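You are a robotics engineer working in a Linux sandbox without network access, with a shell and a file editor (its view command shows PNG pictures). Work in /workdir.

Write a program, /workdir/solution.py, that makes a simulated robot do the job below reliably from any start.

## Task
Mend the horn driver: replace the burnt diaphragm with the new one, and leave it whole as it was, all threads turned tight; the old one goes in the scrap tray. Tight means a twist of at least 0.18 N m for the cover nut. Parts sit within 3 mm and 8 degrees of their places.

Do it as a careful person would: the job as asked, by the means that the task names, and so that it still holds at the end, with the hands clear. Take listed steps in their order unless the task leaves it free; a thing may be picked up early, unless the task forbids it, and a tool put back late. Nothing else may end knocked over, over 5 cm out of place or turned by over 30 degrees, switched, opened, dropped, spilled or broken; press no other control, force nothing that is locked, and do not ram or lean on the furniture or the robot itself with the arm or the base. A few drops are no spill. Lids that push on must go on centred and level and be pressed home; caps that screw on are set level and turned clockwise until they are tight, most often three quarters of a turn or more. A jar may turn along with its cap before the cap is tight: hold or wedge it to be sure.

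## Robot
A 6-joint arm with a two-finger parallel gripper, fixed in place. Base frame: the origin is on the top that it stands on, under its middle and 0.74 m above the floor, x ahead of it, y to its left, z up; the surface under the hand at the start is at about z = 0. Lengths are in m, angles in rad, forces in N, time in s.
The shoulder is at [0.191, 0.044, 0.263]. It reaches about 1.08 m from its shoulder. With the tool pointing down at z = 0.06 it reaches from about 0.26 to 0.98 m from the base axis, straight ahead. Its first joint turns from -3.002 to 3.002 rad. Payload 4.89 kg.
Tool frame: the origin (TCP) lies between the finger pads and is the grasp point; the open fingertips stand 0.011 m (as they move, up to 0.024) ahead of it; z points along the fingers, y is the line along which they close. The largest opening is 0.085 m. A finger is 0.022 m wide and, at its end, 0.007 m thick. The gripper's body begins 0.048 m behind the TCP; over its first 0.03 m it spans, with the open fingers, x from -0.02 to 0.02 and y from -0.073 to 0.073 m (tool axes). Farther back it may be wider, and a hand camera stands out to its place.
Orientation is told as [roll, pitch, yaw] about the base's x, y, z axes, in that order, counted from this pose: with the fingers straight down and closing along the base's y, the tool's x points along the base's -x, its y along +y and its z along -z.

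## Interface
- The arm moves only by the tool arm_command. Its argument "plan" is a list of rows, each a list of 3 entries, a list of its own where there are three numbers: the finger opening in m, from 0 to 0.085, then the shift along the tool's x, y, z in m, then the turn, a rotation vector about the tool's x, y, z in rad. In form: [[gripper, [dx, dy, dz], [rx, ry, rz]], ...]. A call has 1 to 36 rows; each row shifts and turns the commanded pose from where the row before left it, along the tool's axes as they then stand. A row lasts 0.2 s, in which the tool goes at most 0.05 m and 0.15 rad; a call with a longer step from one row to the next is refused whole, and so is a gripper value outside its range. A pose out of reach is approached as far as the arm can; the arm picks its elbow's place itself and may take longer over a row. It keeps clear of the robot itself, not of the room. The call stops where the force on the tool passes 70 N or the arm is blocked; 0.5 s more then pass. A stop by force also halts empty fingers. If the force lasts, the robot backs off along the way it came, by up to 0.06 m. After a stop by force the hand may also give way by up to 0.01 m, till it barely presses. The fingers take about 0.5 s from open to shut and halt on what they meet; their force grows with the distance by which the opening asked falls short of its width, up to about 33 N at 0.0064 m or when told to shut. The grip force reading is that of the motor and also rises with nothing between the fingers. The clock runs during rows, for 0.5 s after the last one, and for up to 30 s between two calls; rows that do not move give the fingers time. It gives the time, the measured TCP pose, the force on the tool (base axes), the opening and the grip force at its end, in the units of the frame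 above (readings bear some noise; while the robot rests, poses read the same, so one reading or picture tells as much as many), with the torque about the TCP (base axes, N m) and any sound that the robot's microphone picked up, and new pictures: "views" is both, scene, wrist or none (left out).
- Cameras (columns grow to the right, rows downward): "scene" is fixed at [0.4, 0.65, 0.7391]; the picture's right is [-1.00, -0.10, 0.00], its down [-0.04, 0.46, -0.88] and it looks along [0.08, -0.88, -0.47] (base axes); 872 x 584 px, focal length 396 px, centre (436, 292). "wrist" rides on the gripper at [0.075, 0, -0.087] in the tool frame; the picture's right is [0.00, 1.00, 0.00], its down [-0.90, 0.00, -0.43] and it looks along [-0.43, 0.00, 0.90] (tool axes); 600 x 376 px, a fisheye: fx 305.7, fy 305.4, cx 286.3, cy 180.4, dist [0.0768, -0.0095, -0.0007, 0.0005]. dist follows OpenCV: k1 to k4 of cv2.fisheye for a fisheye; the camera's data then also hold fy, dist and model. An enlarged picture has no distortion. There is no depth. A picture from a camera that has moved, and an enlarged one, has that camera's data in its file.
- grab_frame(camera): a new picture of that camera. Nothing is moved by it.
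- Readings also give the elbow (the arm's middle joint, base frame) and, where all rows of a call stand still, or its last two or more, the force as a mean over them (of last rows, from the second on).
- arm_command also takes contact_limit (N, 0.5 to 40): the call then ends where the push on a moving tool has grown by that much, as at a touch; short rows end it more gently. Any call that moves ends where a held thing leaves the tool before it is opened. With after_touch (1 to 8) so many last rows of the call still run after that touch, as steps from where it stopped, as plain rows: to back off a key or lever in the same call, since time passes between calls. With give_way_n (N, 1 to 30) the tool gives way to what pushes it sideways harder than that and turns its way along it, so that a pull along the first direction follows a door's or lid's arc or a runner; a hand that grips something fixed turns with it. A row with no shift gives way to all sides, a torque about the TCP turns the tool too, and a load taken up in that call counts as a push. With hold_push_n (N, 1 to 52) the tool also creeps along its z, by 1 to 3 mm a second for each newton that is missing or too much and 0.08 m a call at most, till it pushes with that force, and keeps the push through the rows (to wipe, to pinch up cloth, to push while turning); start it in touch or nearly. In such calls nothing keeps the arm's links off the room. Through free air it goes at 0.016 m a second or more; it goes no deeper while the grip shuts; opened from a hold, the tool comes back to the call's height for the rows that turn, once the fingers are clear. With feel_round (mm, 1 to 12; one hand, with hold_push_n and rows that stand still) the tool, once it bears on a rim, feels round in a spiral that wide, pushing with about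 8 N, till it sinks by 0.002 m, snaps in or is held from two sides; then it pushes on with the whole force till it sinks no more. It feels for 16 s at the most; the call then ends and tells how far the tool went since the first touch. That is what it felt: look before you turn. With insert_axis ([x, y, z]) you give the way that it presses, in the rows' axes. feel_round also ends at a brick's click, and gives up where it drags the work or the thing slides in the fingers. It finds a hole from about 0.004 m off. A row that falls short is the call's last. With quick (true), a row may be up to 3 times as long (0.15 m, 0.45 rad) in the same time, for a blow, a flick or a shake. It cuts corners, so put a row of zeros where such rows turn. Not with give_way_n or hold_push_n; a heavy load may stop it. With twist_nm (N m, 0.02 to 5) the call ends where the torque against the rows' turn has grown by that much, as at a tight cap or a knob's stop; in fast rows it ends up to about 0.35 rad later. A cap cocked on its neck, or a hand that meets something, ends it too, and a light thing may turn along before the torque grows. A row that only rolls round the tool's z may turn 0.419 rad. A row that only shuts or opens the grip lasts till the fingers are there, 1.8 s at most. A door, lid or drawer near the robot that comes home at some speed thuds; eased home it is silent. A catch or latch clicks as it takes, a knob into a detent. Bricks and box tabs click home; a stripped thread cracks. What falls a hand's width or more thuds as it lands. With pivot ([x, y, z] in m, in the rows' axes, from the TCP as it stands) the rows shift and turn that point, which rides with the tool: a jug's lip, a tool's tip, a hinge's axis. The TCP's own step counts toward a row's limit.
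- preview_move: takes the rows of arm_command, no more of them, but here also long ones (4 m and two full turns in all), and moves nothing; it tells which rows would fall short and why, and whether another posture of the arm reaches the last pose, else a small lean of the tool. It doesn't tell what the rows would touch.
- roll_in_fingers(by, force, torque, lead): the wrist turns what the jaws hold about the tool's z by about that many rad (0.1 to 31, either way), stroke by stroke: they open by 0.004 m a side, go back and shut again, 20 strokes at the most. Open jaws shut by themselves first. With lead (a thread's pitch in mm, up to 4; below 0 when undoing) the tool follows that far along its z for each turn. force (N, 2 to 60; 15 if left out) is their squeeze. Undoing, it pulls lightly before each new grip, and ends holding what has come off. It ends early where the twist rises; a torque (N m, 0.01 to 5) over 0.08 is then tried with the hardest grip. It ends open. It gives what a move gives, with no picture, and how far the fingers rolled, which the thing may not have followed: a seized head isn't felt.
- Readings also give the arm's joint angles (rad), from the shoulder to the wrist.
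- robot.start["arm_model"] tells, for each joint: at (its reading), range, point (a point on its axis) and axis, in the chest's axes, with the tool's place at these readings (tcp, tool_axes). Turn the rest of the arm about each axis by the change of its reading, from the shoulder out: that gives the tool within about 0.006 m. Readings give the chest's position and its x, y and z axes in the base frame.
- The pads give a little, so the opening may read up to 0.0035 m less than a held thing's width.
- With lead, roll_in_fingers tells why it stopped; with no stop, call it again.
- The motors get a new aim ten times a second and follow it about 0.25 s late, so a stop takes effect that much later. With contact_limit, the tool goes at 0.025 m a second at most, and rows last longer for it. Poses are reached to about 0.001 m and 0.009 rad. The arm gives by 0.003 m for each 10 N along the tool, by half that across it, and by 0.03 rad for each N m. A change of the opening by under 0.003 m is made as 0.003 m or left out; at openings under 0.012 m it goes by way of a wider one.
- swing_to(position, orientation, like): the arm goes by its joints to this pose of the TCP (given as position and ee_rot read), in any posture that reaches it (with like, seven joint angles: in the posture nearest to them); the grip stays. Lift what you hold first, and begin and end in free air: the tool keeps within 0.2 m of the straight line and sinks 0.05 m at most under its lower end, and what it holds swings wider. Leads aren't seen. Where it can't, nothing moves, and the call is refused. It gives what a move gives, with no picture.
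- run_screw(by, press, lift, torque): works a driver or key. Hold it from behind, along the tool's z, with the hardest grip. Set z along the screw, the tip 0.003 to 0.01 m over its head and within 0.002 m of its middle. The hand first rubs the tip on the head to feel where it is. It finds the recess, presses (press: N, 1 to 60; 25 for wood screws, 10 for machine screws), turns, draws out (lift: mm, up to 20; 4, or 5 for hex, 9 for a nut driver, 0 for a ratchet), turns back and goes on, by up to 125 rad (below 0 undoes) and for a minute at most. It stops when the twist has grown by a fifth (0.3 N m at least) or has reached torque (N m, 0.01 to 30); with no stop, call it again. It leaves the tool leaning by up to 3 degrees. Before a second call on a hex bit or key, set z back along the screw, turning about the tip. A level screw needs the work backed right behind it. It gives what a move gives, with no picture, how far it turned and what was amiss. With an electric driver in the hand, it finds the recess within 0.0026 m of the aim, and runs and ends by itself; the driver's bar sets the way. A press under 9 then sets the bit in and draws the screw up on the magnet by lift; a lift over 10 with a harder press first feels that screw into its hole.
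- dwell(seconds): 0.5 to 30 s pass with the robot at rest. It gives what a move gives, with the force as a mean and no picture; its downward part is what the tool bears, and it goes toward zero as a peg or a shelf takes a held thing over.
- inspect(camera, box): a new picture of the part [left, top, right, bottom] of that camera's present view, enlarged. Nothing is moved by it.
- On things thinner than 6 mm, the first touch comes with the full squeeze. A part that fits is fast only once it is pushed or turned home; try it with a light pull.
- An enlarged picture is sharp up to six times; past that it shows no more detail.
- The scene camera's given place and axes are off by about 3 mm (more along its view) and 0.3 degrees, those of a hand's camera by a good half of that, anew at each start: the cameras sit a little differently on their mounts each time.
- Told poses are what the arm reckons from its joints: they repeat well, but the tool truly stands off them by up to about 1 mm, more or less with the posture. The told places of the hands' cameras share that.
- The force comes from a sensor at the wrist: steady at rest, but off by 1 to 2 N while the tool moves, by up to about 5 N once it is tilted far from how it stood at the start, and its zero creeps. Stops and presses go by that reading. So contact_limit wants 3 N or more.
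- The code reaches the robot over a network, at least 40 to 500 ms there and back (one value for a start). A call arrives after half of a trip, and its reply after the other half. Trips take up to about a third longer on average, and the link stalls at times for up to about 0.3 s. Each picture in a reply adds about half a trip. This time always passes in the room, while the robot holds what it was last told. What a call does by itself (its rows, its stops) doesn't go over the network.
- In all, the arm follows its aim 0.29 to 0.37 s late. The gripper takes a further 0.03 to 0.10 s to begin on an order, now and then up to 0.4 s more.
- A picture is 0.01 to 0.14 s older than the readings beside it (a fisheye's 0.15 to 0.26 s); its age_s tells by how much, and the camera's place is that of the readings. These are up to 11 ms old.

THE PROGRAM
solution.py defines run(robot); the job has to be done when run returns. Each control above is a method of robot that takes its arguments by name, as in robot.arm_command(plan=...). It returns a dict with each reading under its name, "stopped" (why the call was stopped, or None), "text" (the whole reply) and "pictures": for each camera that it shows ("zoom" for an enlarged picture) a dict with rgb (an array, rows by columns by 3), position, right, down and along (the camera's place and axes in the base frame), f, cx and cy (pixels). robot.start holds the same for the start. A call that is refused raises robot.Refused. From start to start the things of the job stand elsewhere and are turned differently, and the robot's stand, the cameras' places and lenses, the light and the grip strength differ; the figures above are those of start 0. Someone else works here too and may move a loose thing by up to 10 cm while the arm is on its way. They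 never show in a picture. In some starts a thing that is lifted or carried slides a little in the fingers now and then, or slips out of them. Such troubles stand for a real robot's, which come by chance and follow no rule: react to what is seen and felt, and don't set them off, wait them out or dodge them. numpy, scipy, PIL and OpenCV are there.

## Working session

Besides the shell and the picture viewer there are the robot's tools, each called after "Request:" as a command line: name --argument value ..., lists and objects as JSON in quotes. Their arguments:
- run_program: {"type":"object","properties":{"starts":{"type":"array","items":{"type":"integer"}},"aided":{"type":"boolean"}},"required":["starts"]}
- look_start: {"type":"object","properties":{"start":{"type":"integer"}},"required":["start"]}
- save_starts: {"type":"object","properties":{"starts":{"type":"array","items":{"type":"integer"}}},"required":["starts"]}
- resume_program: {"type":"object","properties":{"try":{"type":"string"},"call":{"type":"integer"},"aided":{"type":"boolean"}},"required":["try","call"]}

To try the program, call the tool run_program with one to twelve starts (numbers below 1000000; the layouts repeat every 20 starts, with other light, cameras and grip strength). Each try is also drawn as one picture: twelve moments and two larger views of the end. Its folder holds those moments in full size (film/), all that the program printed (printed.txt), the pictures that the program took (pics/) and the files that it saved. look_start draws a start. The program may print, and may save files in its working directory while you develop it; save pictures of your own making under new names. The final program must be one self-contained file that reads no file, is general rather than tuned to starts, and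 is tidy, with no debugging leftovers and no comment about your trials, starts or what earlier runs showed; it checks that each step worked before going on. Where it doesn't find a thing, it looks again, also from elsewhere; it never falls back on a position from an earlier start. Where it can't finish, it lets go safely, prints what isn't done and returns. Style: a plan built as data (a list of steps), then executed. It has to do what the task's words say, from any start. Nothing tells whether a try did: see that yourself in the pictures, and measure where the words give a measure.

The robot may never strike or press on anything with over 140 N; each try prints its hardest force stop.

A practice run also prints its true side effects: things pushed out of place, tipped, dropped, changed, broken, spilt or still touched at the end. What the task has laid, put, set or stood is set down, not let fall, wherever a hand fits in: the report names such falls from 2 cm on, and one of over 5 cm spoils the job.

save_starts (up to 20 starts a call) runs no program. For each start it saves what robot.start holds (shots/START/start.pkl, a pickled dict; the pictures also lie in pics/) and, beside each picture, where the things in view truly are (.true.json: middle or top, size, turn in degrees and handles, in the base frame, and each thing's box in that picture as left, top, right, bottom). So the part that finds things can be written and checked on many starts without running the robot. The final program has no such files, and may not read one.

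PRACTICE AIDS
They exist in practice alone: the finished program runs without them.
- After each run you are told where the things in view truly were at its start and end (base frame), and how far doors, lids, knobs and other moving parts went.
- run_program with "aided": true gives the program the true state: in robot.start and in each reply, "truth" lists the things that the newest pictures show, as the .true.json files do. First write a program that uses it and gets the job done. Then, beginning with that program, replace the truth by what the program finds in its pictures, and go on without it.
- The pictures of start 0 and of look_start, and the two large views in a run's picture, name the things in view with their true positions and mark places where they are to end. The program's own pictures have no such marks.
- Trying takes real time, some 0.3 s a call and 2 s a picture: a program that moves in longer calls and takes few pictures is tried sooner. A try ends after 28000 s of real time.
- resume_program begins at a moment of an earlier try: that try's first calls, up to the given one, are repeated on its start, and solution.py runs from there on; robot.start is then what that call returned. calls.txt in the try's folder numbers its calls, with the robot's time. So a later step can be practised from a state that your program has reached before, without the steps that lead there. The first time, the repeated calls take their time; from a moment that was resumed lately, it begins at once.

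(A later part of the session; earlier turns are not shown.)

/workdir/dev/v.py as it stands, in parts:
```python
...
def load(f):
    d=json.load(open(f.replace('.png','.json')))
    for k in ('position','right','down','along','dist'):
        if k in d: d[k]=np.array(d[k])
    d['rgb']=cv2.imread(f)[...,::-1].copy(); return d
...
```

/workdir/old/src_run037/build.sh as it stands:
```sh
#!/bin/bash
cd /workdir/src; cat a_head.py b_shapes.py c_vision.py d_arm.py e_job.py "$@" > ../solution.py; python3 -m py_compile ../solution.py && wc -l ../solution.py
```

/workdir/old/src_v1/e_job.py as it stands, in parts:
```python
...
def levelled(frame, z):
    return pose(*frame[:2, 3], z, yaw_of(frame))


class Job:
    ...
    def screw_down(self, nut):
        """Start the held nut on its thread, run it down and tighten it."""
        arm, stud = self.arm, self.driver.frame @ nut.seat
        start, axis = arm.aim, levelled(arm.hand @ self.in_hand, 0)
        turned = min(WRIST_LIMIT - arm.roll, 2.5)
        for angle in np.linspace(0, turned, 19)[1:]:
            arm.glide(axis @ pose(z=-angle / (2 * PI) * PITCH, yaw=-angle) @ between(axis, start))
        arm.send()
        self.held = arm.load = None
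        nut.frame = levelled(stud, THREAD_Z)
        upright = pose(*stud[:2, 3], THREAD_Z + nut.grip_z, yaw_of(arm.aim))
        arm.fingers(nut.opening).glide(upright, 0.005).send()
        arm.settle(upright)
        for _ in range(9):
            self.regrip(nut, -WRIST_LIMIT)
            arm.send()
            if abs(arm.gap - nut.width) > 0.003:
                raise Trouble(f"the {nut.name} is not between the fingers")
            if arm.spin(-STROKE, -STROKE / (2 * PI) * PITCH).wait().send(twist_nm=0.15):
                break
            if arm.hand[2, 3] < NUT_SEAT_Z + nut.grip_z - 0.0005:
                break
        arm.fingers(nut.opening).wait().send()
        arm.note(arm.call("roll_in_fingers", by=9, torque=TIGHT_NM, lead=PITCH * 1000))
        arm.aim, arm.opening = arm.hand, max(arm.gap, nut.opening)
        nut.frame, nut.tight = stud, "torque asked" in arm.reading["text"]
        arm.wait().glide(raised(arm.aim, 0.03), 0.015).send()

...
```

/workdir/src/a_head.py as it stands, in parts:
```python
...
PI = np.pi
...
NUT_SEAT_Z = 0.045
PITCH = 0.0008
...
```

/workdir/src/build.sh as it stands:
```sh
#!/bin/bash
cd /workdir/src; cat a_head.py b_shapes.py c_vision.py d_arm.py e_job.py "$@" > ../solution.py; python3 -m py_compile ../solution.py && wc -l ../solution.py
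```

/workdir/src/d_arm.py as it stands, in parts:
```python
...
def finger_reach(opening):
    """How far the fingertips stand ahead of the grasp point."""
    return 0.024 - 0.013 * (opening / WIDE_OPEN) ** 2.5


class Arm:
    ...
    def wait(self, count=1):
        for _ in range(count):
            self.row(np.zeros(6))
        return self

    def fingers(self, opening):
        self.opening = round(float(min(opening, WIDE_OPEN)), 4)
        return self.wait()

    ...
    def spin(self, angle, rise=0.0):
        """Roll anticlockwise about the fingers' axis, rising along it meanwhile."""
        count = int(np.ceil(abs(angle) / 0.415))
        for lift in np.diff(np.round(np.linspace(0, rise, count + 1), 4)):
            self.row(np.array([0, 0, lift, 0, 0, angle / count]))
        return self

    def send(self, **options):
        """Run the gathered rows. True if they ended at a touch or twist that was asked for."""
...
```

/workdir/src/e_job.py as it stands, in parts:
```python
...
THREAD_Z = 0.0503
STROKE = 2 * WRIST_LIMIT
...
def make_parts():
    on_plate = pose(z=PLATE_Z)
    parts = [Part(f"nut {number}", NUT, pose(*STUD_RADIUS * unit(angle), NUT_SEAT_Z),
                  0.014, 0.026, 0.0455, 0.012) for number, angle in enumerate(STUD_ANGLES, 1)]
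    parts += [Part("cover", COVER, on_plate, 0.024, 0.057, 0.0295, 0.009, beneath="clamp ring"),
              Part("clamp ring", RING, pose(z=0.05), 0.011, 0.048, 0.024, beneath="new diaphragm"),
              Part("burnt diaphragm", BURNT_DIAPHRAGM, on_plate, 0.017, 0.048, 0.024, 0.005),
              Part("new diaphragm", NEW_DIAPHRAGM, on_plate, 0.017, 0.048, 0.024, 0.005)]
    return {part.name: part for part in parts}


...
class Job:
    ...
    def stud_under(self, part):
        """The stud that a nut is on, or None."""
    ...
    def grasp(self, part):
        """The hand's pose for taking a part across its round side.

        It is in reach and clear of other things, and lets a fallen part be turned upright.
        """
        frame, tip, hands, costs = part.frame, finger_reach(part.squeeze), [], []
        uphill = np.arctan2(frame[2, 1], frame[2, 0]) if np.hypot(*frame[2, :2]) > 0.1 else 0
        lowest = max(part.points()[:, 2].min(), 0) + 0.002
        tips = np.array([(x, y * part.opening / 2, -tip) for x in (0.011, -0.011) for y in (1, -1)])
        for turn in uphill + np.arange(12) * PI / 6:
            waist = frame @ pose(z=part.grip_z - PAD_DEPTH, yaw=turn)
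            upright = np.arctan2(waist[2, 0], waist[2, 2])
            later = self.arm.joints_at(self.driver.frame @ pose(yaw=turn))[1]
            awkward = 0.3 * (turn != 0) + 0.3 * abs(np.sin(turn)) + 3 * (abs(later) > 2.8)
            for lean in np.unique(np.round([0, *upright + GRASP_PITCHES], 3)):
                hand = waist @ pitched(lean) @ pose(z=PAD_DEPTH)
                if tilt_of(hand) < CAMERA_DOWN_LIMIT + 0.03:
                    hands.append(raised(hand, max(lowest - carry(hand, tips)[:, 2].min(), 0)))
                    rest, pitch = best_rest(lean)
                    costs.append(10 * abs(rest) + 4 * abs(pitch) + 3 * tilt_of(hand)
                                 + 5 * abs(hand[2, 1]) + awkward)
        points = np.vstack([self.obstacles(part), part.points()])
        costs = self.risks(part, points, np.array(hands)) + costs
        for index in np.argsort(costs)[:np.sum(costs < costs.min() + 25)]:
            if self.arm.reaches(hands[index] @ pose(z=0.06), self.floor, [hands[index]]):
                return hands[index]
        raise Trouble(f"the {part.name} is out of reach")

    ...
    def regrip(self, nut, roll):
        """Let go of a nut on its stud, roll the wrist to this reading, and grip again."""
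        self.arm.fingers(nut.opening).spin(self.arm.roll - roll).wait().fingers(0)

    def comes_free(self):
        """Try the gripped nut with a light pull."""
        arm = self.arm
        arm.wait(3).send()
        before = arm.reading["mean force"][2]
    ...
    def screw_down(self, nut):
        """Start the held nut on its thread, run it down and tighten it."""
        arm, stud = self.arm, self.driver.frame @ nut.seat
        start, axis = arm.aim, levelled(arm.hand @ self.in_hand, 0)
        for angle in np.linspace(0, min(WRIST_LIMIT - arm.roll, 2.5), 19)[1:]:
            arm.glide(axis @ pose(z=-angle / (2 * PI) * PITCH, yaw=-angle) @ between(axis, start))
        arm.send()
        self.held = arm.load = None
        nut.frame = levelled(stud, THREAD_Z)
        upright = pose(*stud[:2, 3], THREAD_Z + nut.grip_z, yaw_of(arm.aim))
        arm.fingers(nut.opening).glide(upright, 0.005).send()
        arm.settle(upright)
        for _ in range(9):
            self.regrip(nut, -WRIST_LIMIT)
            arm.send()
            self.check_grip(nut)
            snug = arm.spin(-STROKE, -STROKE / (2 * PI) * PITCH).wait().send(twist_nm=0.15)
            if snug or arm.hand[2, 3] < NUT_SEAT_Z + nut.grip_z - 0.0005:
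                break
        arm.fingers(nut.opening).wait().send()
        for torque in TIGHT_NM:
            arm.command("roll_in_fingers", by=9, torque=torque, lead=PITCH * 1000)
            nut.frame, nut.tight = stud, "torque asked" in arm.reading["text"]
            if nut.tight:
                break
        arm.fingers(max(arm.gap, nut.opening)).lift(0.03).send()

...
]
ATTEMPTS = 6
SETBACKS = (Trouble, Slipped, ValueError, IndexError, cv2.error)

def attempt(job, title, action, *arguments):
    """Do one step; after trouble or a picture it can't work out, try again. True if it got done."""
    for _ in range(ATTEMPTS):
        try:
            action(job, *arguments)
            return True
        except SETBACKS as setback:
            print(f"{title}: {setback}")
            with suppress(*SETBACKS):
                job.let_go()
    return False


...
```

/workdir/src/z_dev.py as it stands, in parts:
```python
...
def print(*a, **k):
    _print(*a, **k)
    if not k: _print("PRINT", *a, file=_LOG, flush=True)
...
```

```bash
cd /workdir; cat /tmp/grid.py; cd runs/040_start959364/pics; python3 - <<'E'
import json,glob,numpy as np
for f in sorted(glob.glob('*.json')):
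    n=int(f[:3])
    if n>=255:
        d=json.load(open(f)); print(n, d['position'], end='; ')
E
AR=1 python3 /tmp/grid.py /tmp/g.png 8 200 $(ls *.png | awk -F_ '$1>=258 && $1<=411')
```

```text
import sys,cv2,numpy as np
out=sys.argv[1];n=int(sys.argv[2]);w=int(sys.argv[3]);fs=sys.argv[4:]
L=[]
for f in fs:
    im=cv2.imread(f);h=int(w*float(__import__("os").environ.get("AR",0.67)))
    s=min(w/im.shape[1],h/im.shape[0]);im=cv2.resize(im,None,fx=s,fy=s,interpolation=cv2.INTER_AREA if s<1 else cv2.INTER_CUBIC)
    c=np.zeros((h,w,3),np.uint8);c[:im.shape[0],:im.shape[1]]=im[:h,:w]
    cv2.putText(c,'/'.join(f.split('/')[-3:])[-40:],(3,14),0,0.45,(0,255,255),1);L.append(c)
while len(L)%n:L.append(np.zeros_like(L[0]))
cv2.imwrite(out,np.vstack([np.hstack(L[i:i+n]) for i in range(0,len(L),n)]))
255 [0.1636, -0.5996, 0.1833]; 256 [0.1636, -0.5996, 0.1833]; 258 [0.1647, -0.6004, 0.1723]; 264 [0.1643, -0.5994, 0.2229]; 265 [0.1643, -0.5994, 0.2228]; 268 [-0.0052, -0.6811, 0.1773]; 276 [0.1647, -0.6003, 0.1927]; 277 [0.1647, -0.6003, 0.1927]; 279 [0.1642, -0.5994, 0.1818]; 285 [0.1644, -0.5994, 0.2229]; 286 [0.1644, -0.5994, 0.2228]; 289 [0.2403, -0.7933, 0.1936]; 302 [0.24, -0.7948, 0.2876]; 305 [0.2149, -0.6919, 0.2874]; 308 [0.241, -0.794, 0.193]; 312 [0.1649, -0.6006, 0.2231]; 315 [0.2418, -0.7942, 0.1929]; 329 [0.2088, -0.6344, 0.2876]; 330 [0.2088, -0.6344, 0.2876]; 333 [0.2691, -0.5479, 0.2874]; 336 [0.2257, -0.5265, 0.2881]; 337 [0.2258, -0.5265, 0.2881]; 341 [0.3129, -0.5875, 0.2878]; 344 [0.209, -0.635, 0.4475]; 345 [0.209, -0.6349, 0.4476]; 354 [0.4246, -0.6667, 0.2872]; 358 [0.5196, -0.7773, 0.2873]; 361 [0.5254, -0.7813, 0.2876]; 364 [0.4383, -0.7203, 0.2871]; 393 [0.179, -0.6934, 0.2873]; 396 [0.2816, -0.6633, 0.2869]; 399 [0.2452, -0.636, 0.2874]; 400 [0.2452,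 -0.6361, 0.2873]; 403 [0.1435, -0.6664, 0.2873]; 407 [0.1435, -0.6664, 0.2873]; 408 [0.1435, -0.6664, 0.2873]; 411 [0.2449, -0.6364, 0.2878]; 474 [0.2774, -0.6735, 0.288]; 475 [0.2774, -0.6735, 0.288]; 478 [0.1793, -0.6325, 0.2874]; 481 [0.2094, -0.6711, 0.2875]; 484 [0.3081, -0.712, 0.2874]; 487 [0.3083, -0.7128, 0.2873]; 490 [0.2095, -0.6722, 0.2869]; 554 [0.0189, -0.5411, 0.2877]; 557 [0.1184, -0.5793, 0.2873]; 588 [-0.0266, -0.4937, 0.194]; 592 [0.163, -0.6005, 0.223]; 595 [-0.0277, -0.4936, 0.1928]; 605 [-0.0262, -0.4924, 0.1927]; 615 [0.1196, -0.4998, 0.2869]; 618 [0.0436, -0.625, 0.2883]; 621 [0.0755, -0.6829, 0.2877]; 624 [0.1064, -0.5811, 0.2875]; 628 [0.0042, -0.5506, 0.1932]; 632 [0.1646, -0.5998, 0.2225]; 635 [0.0043, -0.5513, 0.1932]; 
```

View /tmp/g.png

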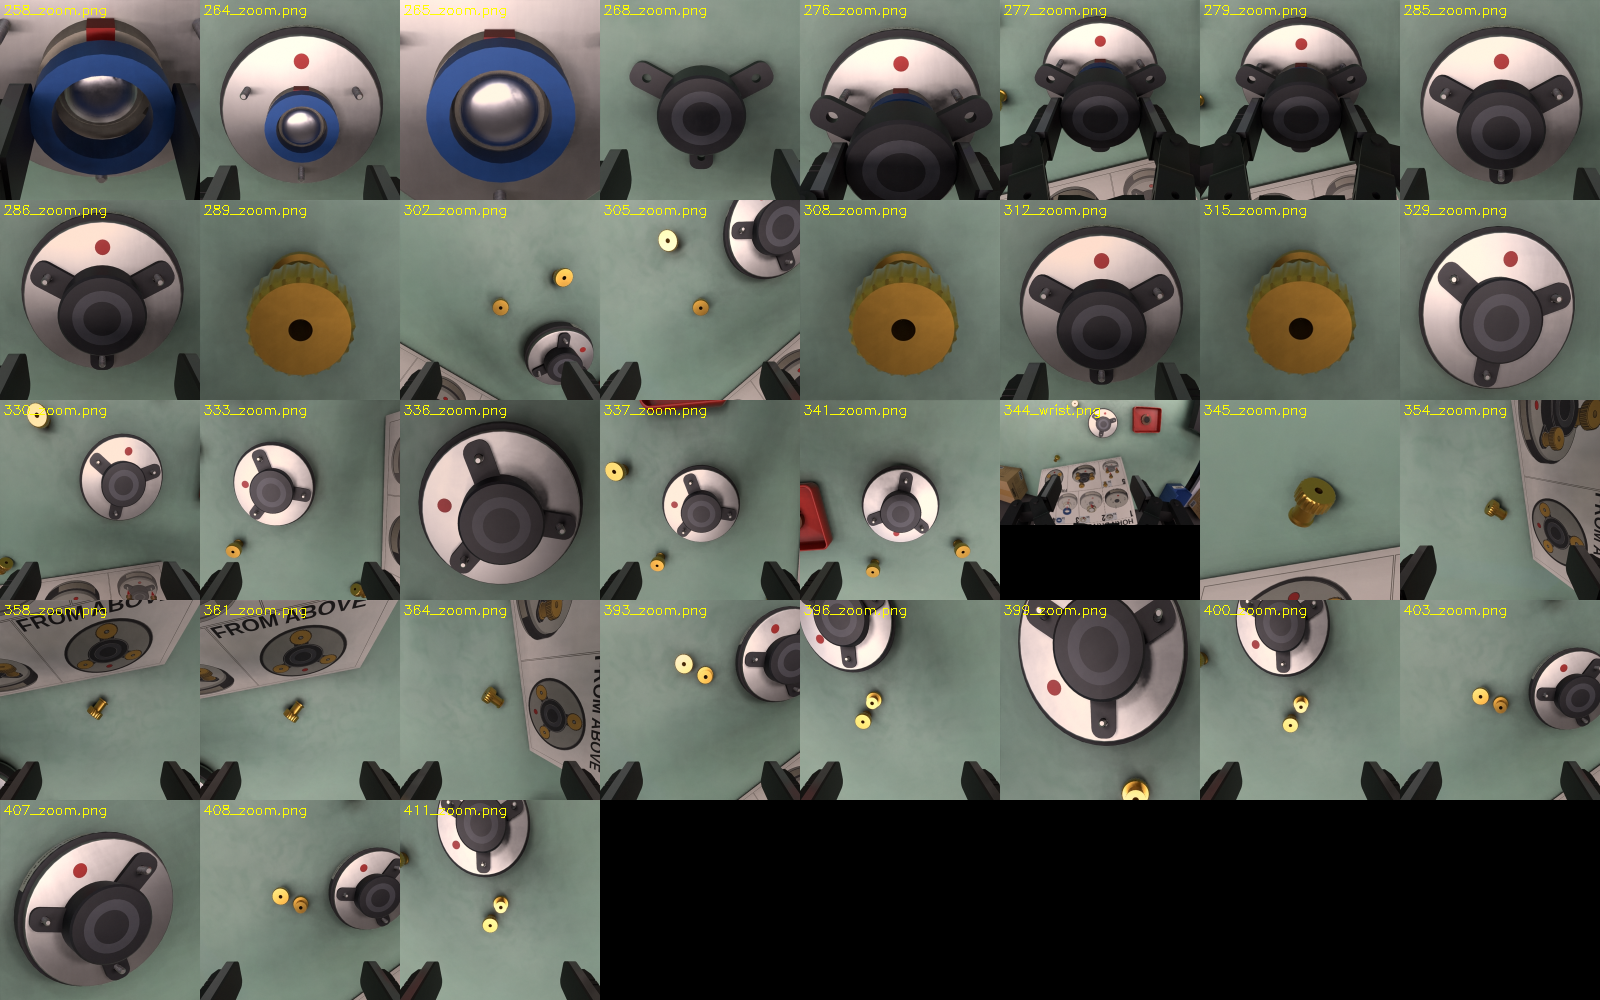

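```bash
cd /workdir; cat > solution.py <<'E'
def run(robot):
    print(" | ".join(l for l in robot.start["text"].split("\n") if not l.startswith(("joint", "elbow", "chest"))))
E
```

```text
(no output)
```

Request:
resume_program --try "040_start959364" --call 255

```text
start 959364: the program ran to its end; ended at 526 s after 0 calls; force stops 0; side effects: hd nut is still touched; picture: runs/042_start959364/film.png
truly, at the start (base frame, m): new diaphragm middle [0.211, -0.817, 0.009], turned 117.0 degrees; driver cover middle [0.25, -0.6, 0.052], turned -90.0 degrees; cover nut middle [0.282, -0.6, 0.06], turned -90.0 degrees; cover nut middle [0.219, -0.564, 0.06], turned -90.0 degrees; cover nut middle [0.219, -0.636, 0.06], turned -90.0 degrees; scrap top [0.182, -0.413, 0.004], turned -76.0 degrees
truly, at the end (base frame, m): driver cover middle [0.25, -0.6, 0.052], turned -90.0 degrees; cover nut middle [0.28, -0.73, 0.016], turned 105.0 degrees; cover nut middle [0.11, -0.57, 0.016], turned 104.0 degrees; cover nut middle [0.18, -0.721, 0.016], turned 107.0 degrees; burnt diaphragm middle [0.182, -0.415, 0.013], turned -90.0 degrees; scrap top [0.182, -0.413, 0.004], turned -76.0 degrees; driver magnet middle [0.24, -0.6, 0.028], turned -90.0 degrees; driver leaflet middle [0.54, -0.645, 0.133], turned -70.0 degrees; scrap tray middle [0.182, -0.413, 0.015], turned -76.0 degrees
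time_s: 525.7 | position: [0.2795, -0.7301, 0.0455] | ee_rot: [-0.002, -0.004, 1.025] | contact_force: [0.5, 1.1, 1.5] | mean force: [0.47, 0.84, 1.18] | ft_torque: [-0.06, 0.05, 0.01] | finger_gap: 0.0253 | finger_force: 40.8
```

Request:
resume_program --try "040_start959364" --call 256

```text
start 959364: the program ran to its end; ended at 528 s after 0 calls; force stops 0; side effects: hd nut is still touched; picture: runs/043_start959364/film.png
truly, at the start (base frame, m): new diaphragm middle [0.211, -0.817, 0.009], turned 117.0 degrees; driver cover middle [0.25, -0.6, 0.052], turned -90.0 degrees; cover nut middle [0.282, -0.6, 0.06], turned -90.0 degrees; cover nut middle [0.219, -0.564, 0.06], turned -90.0 degrees; cover nut middle [0.219, -0.636, 0.06], turned -90.0 degrees; scrap top [0.182, -0.413, 0.004], turned -76.0 degrees
truly, at the end (base frame, m): driver cover middle [0.25, -0.6, 0.052], turned -90.0 degrees; cover nut middle [0.28, -0.73, 0.039], turned 105.0 degrees; cover nut middle [0.11, -0.57, 0.016], turned 104.0 degrees; cover nut middle [0.18, -0.721, 0.016], turned 107.0 degrees; burnt diaphragm middle [0.182, -0.415, 0.013], turned -90.0 degrees; scrap top [0.182, -0.413, 0.004], turned -76.0 degrees; driver magnet middle [0.24, -0.6, 0.028], turned -90.0 degrees; driver leaflet middle [0.54, -0.645, 0.133], turned -70.0 degrees; scrap tray middle [0.182, -0.413, 0.015], turned -76.0 degrees
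time_s: 527.9 | position: [0.2797, -0.7305, 0.0688] | ee_rot: [0.0, -0.004, 1.023] | contact_force: [0.4, 0.2, -1.6] | ft_torque: [-0.04, 0.07, 0.02] | finger_gap: 0.0253 | finger_force: 40.8
```

Request:
resume_program --try "040_start959364" --call 282

```text
start 959364: the program ran to its end; ended at 572 s after 0 calls; force stops 0; side effects: none; picture: runs/044_start959364/film.png
truly, at the start (base frame, m): new diaphragm middle [0.211, -0.817, 0.009], turned 117.0 degrees; driver cover middle [0.25, -0.6, 0.052], turned -90.0 degrees; cover nut middle [0.282, -0.6, 0.06], turned -90.0 degrees; cover nut middle [0.219, -0.564, 0.06], turned -90.0 degrees; cover nut middle [0.219, -0.636, 0.06], turned -90.0 degrees; scrap top [0.182, -0.413, 0.004], turned -76.0 degrees
truly, at the end (base frame, m): driver cover middle [0.25, -0.6, 0.052], turned -90.0 degrees; cover nut middle [0.239, -0.771, 0.016], turned -180.0 degrees; cover nut middle [0.11, -0.57, 0.016], turned 104.0 degrees; cover nut middle [0.18, -0.721, 0.016], turned 107.0 degrees; burnt diaphragm middle [0.182, -0.415, 0.013], turned -90.0 degrees; scrap top [0.182, -0.413, 0.004], turned -76.0 degrees; driver magnet middle [0.24, -0.6, 0.028], turned -90.0 degrees; scrap tray middle [0.182, -0.413, 0.015], turned -76.0 degrees; driver leaflet middle [0.54, -0.645, 0.133], turned -70.0 degrees
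time_s: 571.6 | position: [0.2823, -0.599, 0.1157] | ee_rot: [-0.005, 0.0, 0.002] | contact_force: [0.3, 0.1, 0.0] | mean force: [0.25, -0.08, -0.16] | ft_torque: [-0.01, 0.03, 0.02] | finger_gap: 0.0141 | finger_force: 0.0
```

Request:
resume_program --try "040_start959364" --call 591

```text
start 959364: the program ran to its end; ended at 939 s after 0 calls; force stops 0; side effects: none; picture: runs/045_start959364/film.png
truly, at the start (base frame, m): new diaphragm middle [0.211, -0.817, 0.009], turned 117.0 degrees; driver cover middle [0.25, -0.6, 0.052], turned -90.0 degrees; cover nut middle [0.282, -0.6, 0.06], turned -90.0 degrees; cover nut middle [0.219, -0.564, 0.06], turned -90.0 degrees; cover nut middle [0.219, -0.636, 0.06], turned -90.0 degrees; scrap top [0.182, -0.413, 0.004], turned -76.0 degrees
truly, at the end (base frame, m): driver cover middle [0.251, -0.599, 0.052], turned -90.0 degrees; cover nut middle [0.239, -0.771, 0.016], turned -180.0 degrees; cover nut middle [0.11, -0.563, 0.016], turned 94.0 degrees; cover nut middle [0.18, -0.721, 0.016], turned 107.0 degrees; burnt diaphragm middle [0.182, -0.415, 0.013], turned -90.0 degrees; scrap top [0.182, -0.413, 0.004], turned -76.0 degrees
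time_s: 938.9 | position: [-0.2059, -0.4348, 0.3241] | ee_rot: [1.459, -0.925, -0.113] | contact_force: [3.0, 1.6, -3.2] | ft_torque: [0.46, -0.06, 0.45] | finger_gap: 0.0144 | finger_force: 0.0 | stops so far: 1
```

```bash
cd /workdir; python3 - <<'E'
import glob,collections
c=collections.Counter(); multi=[]
for p in sorted(glob.glob('runs/0*/printed.txt')):
    run=int(p[5:8])
    if run<15 or run in (32,33,34,35,36,38,42,43,44,45): continue
    t=open(p).read()
    if 'mended' not in t and 'Not done' not in t: continue
    n=t.count('left the fingers'); c[n]+=1
    if n>1: multi.append((p[5:-12],[l.split(':')[0] for l in t.split('\n') if 'left the f' in l]))
print(c)
for m in multi: print(m)
E
cd runs/040_start959364/pics; AR=1 python3 /tmp/grid.py /tmp/g.png 7 220 $(ls *.png | awk -F_ '$1>411'); sed -n '253,258p;278,284p;324,330p;343,345p;371,375p;422,424p;449,452p;501,506p;515,521p;535,537p;550,553p;588,593p' ../calls.txt | awk '{printf "%s@%s%s ", $1,$2,substr($4,1,1)}'
```

```text
Counter({0: 91, 1: 27, 2: 7, 4: 6, 3: 6, 5: 3, 8: 1})
('018_start42', ['put the burnt diaphragm in the scrap tray', 'fit the new diaphragm', 'screw nut 1 on tight', 'screw nut 3 on tight', 'screw nut 3 on tight', 'screw nut 3 on tight', 'screw nut 3 on tight', 'screw nut 3 on tight'])
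('018_start45', ['unscrew nut 2', 'lift off the clamp ring', 'put the burnt diaphragm in the scrap tray', 'put the burnt diaphragm in the scrap tray'])
('018_start47', ['lift off the cover', 'lift off the cover'])
('018_start51', ['lift off the clamp ring', 'put the clamp ring back', 'screw nut 1 on tight'])
('018_start54', ['lift off the cover', 'lift off the clamp ring'])
('018_start55', ['unscrew nut 3', 'fit the new diaphragm', 'put the cover back'])
('018_start58', ['unscrew nut 2', 'lift off the clamp ring'])
('021_start69', ['unscrew nut 2', 'screw nut 2 on tight'])
('024_start100', ['unscrew nut 3', 'lift off the cover', 'lift off the cover', 'lift off the clamp ring', 'screw nut 3 on tight'])
('024_start101', ['unscrew nut 3', 'lift off the cover', 'lift off the cover', 'lift off the clamp ring'])
('024_start103', ['unscrew nut 3', 'lift off the cover', 'lift off the clamp ring', 'put the burnt diaphragm in the scrap tray'])
('024_start105', ['unscrew nut 2', 'lift off the clamp ring', 'put the cover back'])
('024_start106', ['unscrew nut 2', 'lift off the cover', 'put the burnt diaphragm in the scrap tray'])
('024_start109', ['fit the new diaphragm', 'fit the new diaphragm'])
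('024_start111', ['unscrew nut 3', 'lift off the clamp ring'])
('024_start112', ['unscrew nut 1', 'lift off the cover', 'lift off the cover', 'lift off the clamp ring'])
('024_start113', ['lift off the cover', 'lift off the cover', 'lift off the clamp ring', 'put the burnt diaphragm in the scrap tray'])
('024_start114', ['unscrew nut 3', 'fit the new diaphragm', 'put the clamp ring back'])
('024_start116', ['fit the new diaphragm', 'put the cover back', 'screw nut 3 on tight'])
('024_start118', ['unscrew nut 1', 'unscrew nut 3', 'put the burnt diaphragm in the scrap tray', 'put the clamp ring back'])
('028_start3420', ['screw nut 3 on tight', 'screw nut 3 on tight'])
('031_start973262', ['unscrew nut 3', 'screw nut 1 on tight', 'screw nut 2 on tight', 'screw nut 2 on tight', 'screw nut 2 on tight'])
('040_start959364', ['screw nut 1 on tight', 'screw nut 1 on tight', 'screw nut 1 on tight', 'screw nut 1 on tight', 'screw nut 1 on tight'])
253@522.3a 254@524.1a 255@525.7a 256@527.7a 257@528.8d 258@530.2a 278@562.3a 279@564.0a 280@565.7a 281@567.9a 282@570.3a 283@571.4d 284@573.0a 324@648.7a 325@649.9a 326@651.1a 327@652.3a 328@654.3a 329@655.9a 330@658.3a 343@663.8a 344@665.0d 345@666.4a 371@717.0a 372@718.2a 373@721.0a 374@722.6a 375@724.8a 422@731.6a 423@732.7d 424@734.3a 449@785.3a 450@788.1a 451@789.6a 452@792.0a 501@804.5a 502@808.0a 503@810.4a 504@810.5p 505@815.1a 506@816.5a 515@835.0a 516@836.2a 517@837.4a 518@838.6a 519@840.8a 520@842.4a 521@844.8a 535@850.7a 536@854.3a 537@856.7a 550@874.7a 551@876.5a 552@878.1a 553@879.9a 588@934.0a 589@935.8a 590@937.4a 591@939.3a 592@940.4d 593@941.8a 
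```

View /tmp/g.png

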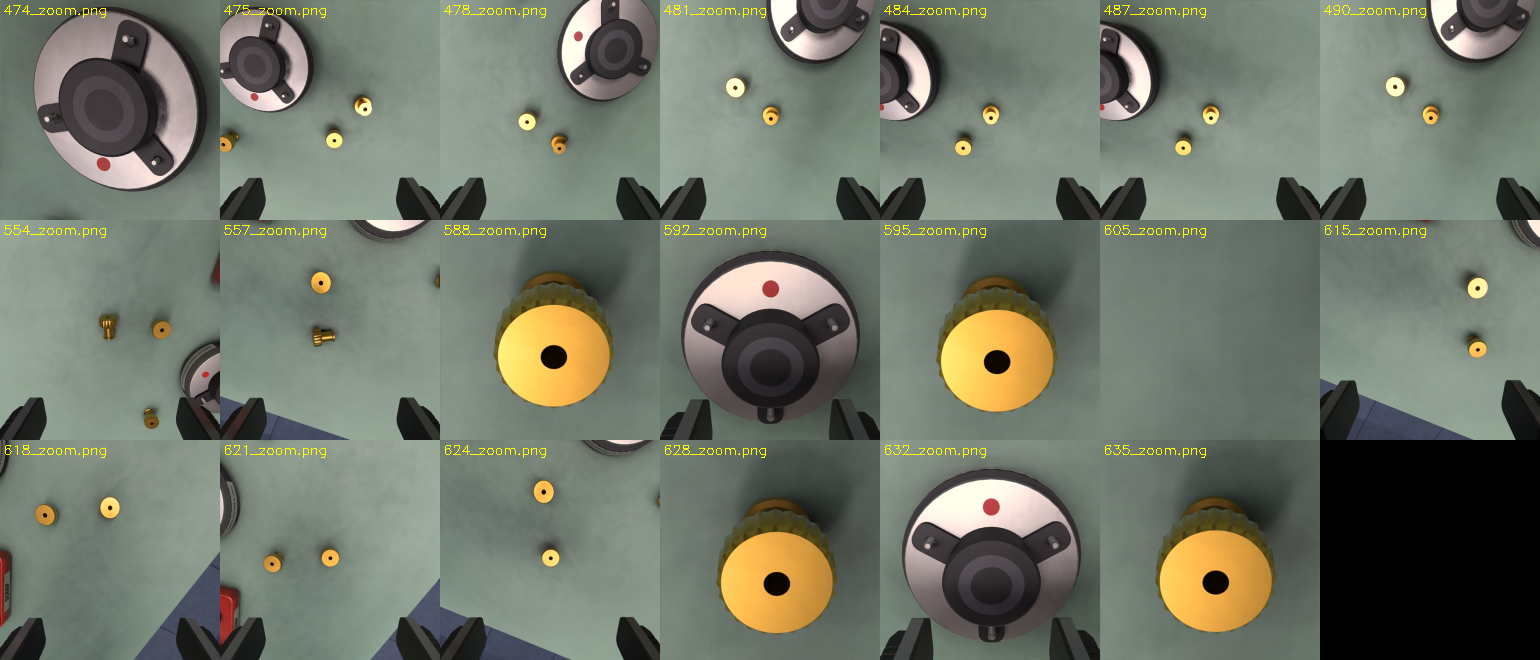

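```bash
cd /workdir; for r in 031_start973262 028_start3420 021_start69 018_start42; do echo == $r; grep -c "INJECT\|inject" runs/$r/solution.py; [ -f runs/$r/log.txt ] && grep -B4 "^PRINT.*left the fingers" runs/$r/log.txt | grep -E "arm_|PRINT" | sed -E 's/Tz \S+ //; s/q6 \S+ //' | cut -c1-215; done
```

```text
== 031_start973262
0
   102 arm_ 13  t 332.7 [0.5894, -0.3303, 0.0867] [0.0, -0.002, 2.021] F [0.2, 0.7, -0.6] gap 0.0 stopped in row 9: the held thing left the tool; the commanded pose is now the measured one
PRINT unscrew nut 3: the part left the fingers
   253 arm_ 7 {'contact_limit': 10} t 633.4 [0.3412, -0.3383, 0.0693] [-0.002, -0.002, 1.377] F [0.0, 0.5, -1.3] gap 0.0252 
   254 arm_ 35  t 636.3 [0.3683, -0.3607, 0.1091] [-0.002, 0.005, 0.288] F [0.2, 0.9, -1.1] gap 0.014 stopped in row 11: the held thing left the tool; the commanded pose is now the measured one
PRINT screw nut 1 on tight: the part left the fingers
   394 arm_ 7 {'contact_limit': 10} t 966.0 [0.5406, -0.2695, 0.0695] [-0.005, 0.003, 2.005] F [-0.5, 0.5, -1.5] gap 0.0256 stops so far: 3, the hardest at 226 N
   395 arm_ 36  t 971.3 [0.5027, -0.3408, 0.1174] [0.003, 0.0, -0.618] F [-0.2, 0.7, -0.4] gap 0.0144 stops so far: 3, the hardest at 226 N | stopped in row 23: the held thing left the tool; the commanded pose is no
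PRINT screw nut 2 on tight: the part left the fingers
   442 arm_ 7 {'contact_limit': 10} t 1071.9 [0.5602, -0.3205, 0.0689] [-0.003, -0.002, -1.157] F [-0.3, 0.8, -1.7] gap 0.0259 stops so far: 3, the hardest at 226 N
   443 arm_ 16  t 1074.5 [0.5011, -0.367, 0.1178] [0.004, 0.002, -1.964] F [-0.1, 0.6, -0.9] gap 0.0144 stops so far: 3, the hardest at 226 N | stopped in row 9: the held thing left the tool; the commanded pose is n
PRINT screw nut 2 on tight: the part left the fingers
   474 arm_ 24  t 1141.9 [0.5317, -0.3083, 0.0803] [0.006, -0.003, -1.281] F [-0.4, 0.0, -0.4] gap 0.0137 stops so far: 3, the hardest at 226 N | stopped in row 12: the held thing left the tool; the commanded pose i
PRINT screw nut 2 on tight: the part left the fingers
== 028_start3420
0
== 021_start69
0
   71 arm_ 3  t 205.4 [0.1685, -0.5873, 0.0958] [0.002, -0.002, 1.362] F [0.06, -0.4, 0.17] gap 0.026 
   72 arm_ 4  t 206.9 [0.1684, -0.5873, 0.0977] [0.002, -0.002, 1.362] F [-0.1, -0.31, -0.62] gap 0.026 
   73 arm_ 8 {'contact_limit': 10} t 208.6 [0.1685, -0.5869, 0.1122] [0.002, -0.002, 1.362] F [0.3, -0.4, 0.3] gap 0.0 stopped in row 6: the held thing left the tool; the commanded pose is now the measured one
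PRINT unscrew nut 2: the part left the fingers
   334 arm_ 7 {'contact_limit': 10} t 686.1 [0.1002, -0.6507, 0.0701] [0.005, 0.0, -0.016] F [-0.2, 0.0, -1.1] gap 0.0253 
   335 arm_ 11  t 687.5 [0.1269, -0.6267, 0.114] [0.002, 0.0, -0.016] F [-0.1, -0.4, 0.5] gap 0.0 stopped in row 5: the held thing left the tool; the commanded pose is now the measured one
PRINT screw nut 2 on tight: the part left the fingers
== 018_start42
3
   157 arm_ 24  t 426.3 [0.6015, -0.5762, 0.0648] [-0.003, 0.006, -2.358] F [0.21, -0.63, 0.07] gap 0.0428 
PRINT put the burnt diaphragm in the scrap tray: the part left the fingers
   211 arm_ 36  t 534.7 [0.526, -0.4446, 0.0874] [0.0, -0.002, 0.073] F [0.78, -0.6, 0.19] gap 0.0428 
PRINT fit the new diaphragm: the part left the fingers
   297 arm_ 35  t 703.1 [0.43, -0.4067, 0.1184] [0.002, 0.0, -2.1] F [0.32, 0.09, 0.78] gap 0.0 
PRINT screw nut 1 on tight: the part left the fingers
   532 arm_ 6 {'contact_limit': 6} t 1310.6 [0.4542, -0.3403, 0.0925] [-0.002, -0.002, -0.208] F [0.9, -0.5, 0.3] gap 0.036 
   533 arm_ 3  t 1312.4 [0.4542, -0.3402, 0.0926] [-0.002, -0.002, -0.208] F [0.68, -0.07, 1.03] gap 0.0258 
   534 arm_ 4  t 1314.2 [0.4551, -0.3409, 0.117] [0.0, 0.002, -0.208] F [0.1, -0.3, 0.1] gap 0.0 stopped in row 4: the held thing left the tool; the commanded pose is now the measured one
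PRINT screw nut 3 on tight: the part left the fingers
   580 arm_ 13  t 1433.8 [0.4455, -0.3221, 0.132] [0.003, 0.0, -1.201] F [0.6, -1.0, 0.4] gap 0.0 stopped in row 5: the held thing left the tool; the commanded pose is now the measured one
PRINT screw nut 3 on tight: the part left the fingers
   612 arm_ 17  t 1504.5 [0.4508, -0.3139, 0.132] [0.002, -0.026, -1.925] F [0.1, -0.6, 0.0] gap 0.0 stopped in row 6: the held thing left the tool; the commanded pose is now the measured one
PRINT screw nut 3 on tight: the part left the fingers
   654 arm_ 16  t 1604.4 [0.4495, -0.2943, 0.1339] [0.002, -0.005, -2.047] F [0.5, -0.5, -0.1] gap 0.0 stopped in row 5: the held thing left the tool; the commanded pose is now the measured one
PRINT screw nut 3 on tight: the part left the fingers
   683 arm_ 12  t 1659.2 [0.4435, -0.2811, 0.1308] [0.002, -0.001, -1.566] F [0.2, -1.0, 0.1] gap 0.0 stopped in row 3: the held thing left the tool; the commanded pose is now the measured one
PRINT screw nut 3 on tight: the part left the fingers
```

```bash
cd /workdir; for r in 031_start973262 018_start42 031_start39008; do echo == $r; grep -E "^PICK|^PRINT|in hand|^RELEASE|^SCREW_DOWN" runs/$r/log.txt | sed -E 's/^PRINT.*left the fingers/SLIP/; s/^PRINT.*/(trouble)/; s/ +in hand \((\S+) \S+ (\S+) yaw \S+ tilt (\S+)\)/[\2 \3]/; s/^RELEASE/ok/; s/^SCREW_DOWN.*/ok/; s/^PICK /| /' | tr '\n' ' ' | fold -w 220; echo; done; python3 - <<'E'
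import glob,collections,re
# natural slips per part kind
c=collections.Counter(); n=collections.Counter()
for p in sorted(glob.glob('runs/0*/log.txt')):
    run=int(p[5:8])
    if run not in (19,20,21,22,23,25,26,29,30,31,37,39): continue
    part=None; step=None
    for l in open(p):
        if l.startswith('====='): step=l.split()[1]
        if l.startswith('PICK'): part=(l.split()[1], step if l.split()[1]=='nut' else ''); n[part]+=1
        if 'held thing left' in l: c[part]+=1
for k in n: print(k,c[k],n[k])
E
```

```text
== 031_start973262
| nut 1 [-0.0452 0.2] ok | nut 2 [-0.0447 0.4] ok | nut 3 SLIP | nut 3 ok | cover [-0.0299 0.3] ok | clamp ring [-0.0240 0.4] ok | burnt diaphragm [-0.0237 0.5] ok | new diaphragm [-0.0241 0.6] ok | clamp ring [-0.0232 0
.3] ok | cover [-0.0296 0.5] ok | nut 1 SLIP | nut 1 ok (trouble) | nut 1 ok | nut 1 [-0.0450 0.4] ok | nut 2 SLIP | nut 2 ok | nut 2 SLIP | nut 2 SLIP | nut 2 ok | nut 2 [-0.0455 0.6] ok | nut 3 [-0.0456 0.4] ok | nut 3
 [-0.0458 0.3] ok | nut 3 [-0.0452 0.5] ok (trouble) 
== 018_start42
| nut 1 [-0.0458 0.3] ok | nut 2 [-0.0452 0.6] ok | nut 3 [-0.0455 0.3] ok | cover [-0.0292 0.2] ok | clamp ring [-0.0226 0.2] ok | burnt diaphragm SLIP | burnt diaphragm [-0.0227 0.6] ok | burnt diaphragm [-0.0231 0.2] 
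ok | new diaphragm SLIP | new diaphragm [-0.0226 0.5] ok | clamp ring [-0.0230 0.2] ok | cover [-0.0297 0.3] ok | nut 1 SLIP | nut 1 [-0.0433 1.8] ok | nut 1 (trouble) | nut 1 [-0.0470 1.5] ok (trouble) | nut 1 [-0.0399 
34.2] ok | nut 1 [-0.0448 0.2] ok | nut 2 [-0.0453 0.3] ok | nut 3 SLIP | nut 3 ok | nut 3 SLIP | nut 3 SLIP | nut 3 SLIP | nut 3 SLIP | nut 3 ok | nut 3 [-0.0446 0.2] ok (trouble) 
== 031_start39008
| nut 1 [-0.0473 1.3] ok | nut 2 [-0.0473 1.3] ok | nut 3 [-0.0505 0.9] ok | cover [-0.0300 0.5] ok | clamp ring [-0.0233 0.4] ok | burnt diaphragm [-0.0238 0.4] ok | new diaphragm [-0.0240 0.5] ok | clamp ring [-0.0241 
0.4] ok | cover [-0.0297 0.2] ok | nut 1 [-0.0456 0.3] ok | nut 2 [-0.0502 0.9] ok | nut 3 [-0.0451 0.1] ok (trouble) 
('nut', 'unscrew') 6 217
('cover', '') 6 169
('new', '') 1 76
('nut', 'flip') 0 4
('nut', 'right') 0 3
('clamp', '') 0 120
('burnt', '') 1 62
('nut', 'screw') 11 197
('nut', 'look') 0 2
```

```bash
cd /workdir; cp -r src old/src_run040; python3 - <<'E'
def sub(path, old, new):
    s=open(path).read(); assert s.count(old)==1,(old,s.count(old)); open(path,'w').write(s.replace(old,new))
J='src/e_job.py'
sub(J,"0.014, 0.026, 0.0455, 0.012)","0.014, 0.026, 0.0405, 0.012)")
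sub(J,"""        frame, tip, hands, costs = part.frame, finger_reach(part.squeeze), [], []
""","""        frame = part.frame if self.stud_under(part) is None else levelled(part.frame, THREAD_Z)
        tip, hands, costs = finger_reach(part.squeeze), [], []
""")
sub(J,'''        """Let go of a nut on its stud, roll the wrist to this reading, and grip again."""
        self.arm.fingers(nut.opening).spin(self.arm.roll - roll).wait().fingers(0)
''','''        """Let go of a nut on its stud, roll the wrist to this reading, and grip again.

        Each stroke starts at the same height, at which the fingertips pass over the cover.
        """
        arm, rise = self.arm, THREAD_Z + nut.grip_z - self.arm.aim[2, 3]
        arm.fingers(nut.opening).spin(arm.roll - roll, rise).wait().fingers(0)
''')
sub(J,"""            snug = arm.spin(-STROKE, -STROKE / (2 * PI) * PITCH).wait().send(twist_nm=0.15)
            if snug or arm.hand[2, 3] < NUT_SEAT_Z + nut.grip_z - 0.0005:
                break
""","""            if arm.spin(-STROKE, -STROKE / (2 * PI) * PITCH).wait().send(twist_nm=0.15):
                break
""")
sub(J,"""ATTEMPTS = 6
""","""MOST_SLIPS, MOST_TROUBLES = 20, 8
""")
sub(J,"""    for _ in range(ATTEMPTS):
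        try:
            action(job, *arguments)
            return True
        except SETBACKS as setback:
            print(f"{title}: {setback}")
""","""    slipped = []
    while slipped.count(True) < MOST_SLIPS and slipped.count(False) < MOST_TROUBLES:
        try:
            action(job, *arguments)
            return True
        except SETBACKS as setback:
            print(f"{title}: {setback}")
            slipped.append(isinstance(setback, Slipped))
""")
E
grep -n "def spin" -A8 src/d_arm.py; cat src/h_nutlib.py src/h_nuts.py; cat src/h_inject.py src/h_some.py
```

```text
86:    def spin(self, angle, rise=0.0):
87-        """Roll anticlockwise about the fingers' axis, rising along it meanwhile."""
88-        count = int(np.ceil(abs(angle) / 0.415))
89-        for lift in np.diff(np.round(np.linspace(0, rise, count + 1), 4)):
90-            self.row(np.array([0, 0, lift, 0, 0, angle / count]))
91-        return self
92-
93-    def send(self, **options):
94-        """Run the gathered rows. True if they ended at a touch or twist that was asked for."""
import random as _random
_RNG, _Q5 = _random.Random(1), [9, -9]
def _drop(job, name):
    part = job.parts[name]
    job.set_aside(name); job.pick(part)
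    for _ in range(200):
        spot = job.driver.frame @ pose(*_RNG.uniform(0.03, 0.17) * unit(_RNG.uniform(0, 7)), 0, _RNG.uniform(0, 7))
        goal = levelled(spot, 0.125 if apart(spot, job.driver.frame) < 0.12 else 0.085)
        if job.map.open_at(goal[None, :2, 3])[0] > 0.1 and job.arm.reaches(goal, job.floor): break
    job.arm.travel(goal, job.floor)
    _log("INJECT drop", name, _f(goal))
    part.frame, part.lost = levelled(goal, 0), True
    job.held = job.arm.load = None
    job.arm.glide(job.arm.aim @ pitched(_RNG.uniform(-0.4, 0.4))).wait(2).fingers(0.085).wait(3).send()
    job.arm.glide(levelled(job.arm.aim, 0.15)).send()
def _flip(job, name):
    part = job.parts[name]
    job.locate(part)
    part.frame = part.frame @ upside_down(part.shape.height)
    gz, edges = part.grip_z, part.bulk
    part.grip_z = PAD_DEPTH + part.shape.height - (gz - PAD_DEPTH)
    part.bulk = carry(upside_down(part.shape.height), edges)
    try:
        _log("INJECT flip", name)
        job.pick(part); job.park()
    finally:
        part.grip_z, part.bulk = gz, edges
    part.lost = True
_note = Arm.note
def _note2(self, reading):
    _note(self, reading)
    q = reading["joint angles"][5]
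    _Q5[:] = min(_Q5[0], q), max(_Q5[1], q)
    if abs(q - PI / 2) > 0.5: _log("      Q5", reading["joint angles"])
Arm.note = _note2
def _say(job): print("q5 range", _Q5)
def DEV_HOOK(spy):
    _RNG.seed(int(abs(sum(spy.start["position"])) * 1e4))
    extra = []
    for act in (_drop, _drop, _flip, _drop, _drop, _drop, _drop):
        extra += [("upset", act, "nut 1"), ("right", Job.set_aside, "nut 1")]
    PLAN[4:-1] = extra + [("say", _say)]
ATTEMPTS = 3

import random as _random, json as _json
_JOB = [None]
_init = Job.__init__
def _init2(self, robot):
    _init(self, robot); _JOB[0] = self
Job.__init__ = _init2
def _inject(spy, decide):
    """decide(part name) -> True to drop the part somewhere in this carry"""
    real = spy.r
    rng = _random.Random(int(abs(sum(spy.start["position"])) * 1e4) + int(spy.start["pictures"]["scene"]["rgb"][::7, ::7].sum()) % 9973)
    class R:
        start, Refused = real.start, real.Refused
        def __getattr__(s, name):
            if name != "arm_command": return getattr(real, name)
            def cmd(plan, **k):
                job = _JOB[0]
                way = np.hypot(*np.sum([r[1] for r in plan], 0)[:2])
                if job and job.held and way > 0.05 and len(k) == 1 and decide(job.held.name, rng):
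                    n = rng.randrange(0, max(len(plan) - 6, 1))
                    _log("INJECT drop", job.held.name, "row", n, "of", len(plan))
                    wide = min(job.held.width + 0.02, 0.085)
                    plan = plan[:n] + [[wide, *r[1:]] for r in plan[n:n + 4]] + [[wide, [0, 0, 0], [0, 0, 0]]] * 2 + [[plan[0][0], [0, 0, 0], [0, 0, 0]]] * 3
                    r = dict(real.arm_command(plan=plan[:36], **k)); r["stopped"] = "the held thing left the tool"
                    return r
                return real.arm_command(plan=plan, **k)
            return cmd
    spy.r = R()
def DEV_HOOK(spy):
    count = {}
    def decide(name, rng):
        if sum(count.values()) < 4 and count.get(name, 0) < 2 and rng.random() < (0.15 if name.startswith("nut") else 0.35):
            count[name] = count.get(name, 0) + 1
            return True
    _inject(spy, decide)
```

```bash
cd /workdir; sed -i 's/^ATTEMPTS = 3/MOST_TROUBLES = 4/' src/h_nuts.py; src/build.sh z_dev.py; cat > dev/tight.py <<'E'
import sys,glob,re
for p in sorted(glob.glob(sys.argv[1]+'*/log.txt')):
    out=[];ctx=None;zs=[];n=0
    for l in open(p):
        if re.match(r"[A-Z_]{4,}",l):
            if ctx in("UNSCREW","SCREW_DOWN") and zs: out.append("%s%d z%.4f-%.4f"%(ctx[0],n,min(zs),max(zs)))
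            ctx=l.split()[0];zs=[];n=0
        m=re.match(r"\s+\d+ arm_ (\d+) .*?t \S+ \[\S+ \S+ (\S+)\].* gap (\S+)",l)
        if m and ctx in("UNSCREW","SCREW_DOWN") and float(m[2])<0.1:
            zs.append(float(m[2])); n+= 'twist_nm' in l or (ctx=="UNSCREW" and int(m[1])>20)
        if ' roll ' in l and 'torque asked' not in l: out.append("NOT TIGHT "+l[-90:].strip())
        m=re.match(r"\s+in hand \(\S+ \S+ (\S+) yaw \S+ tilt (\S+)\)",l)
        if m and float(m[1])<-0.035: out.append("[%s %s]"%(m[1],m[2]))
    print(p[9:-8],' '.join(out))
E
```

```text
1598 ../solution.py
```

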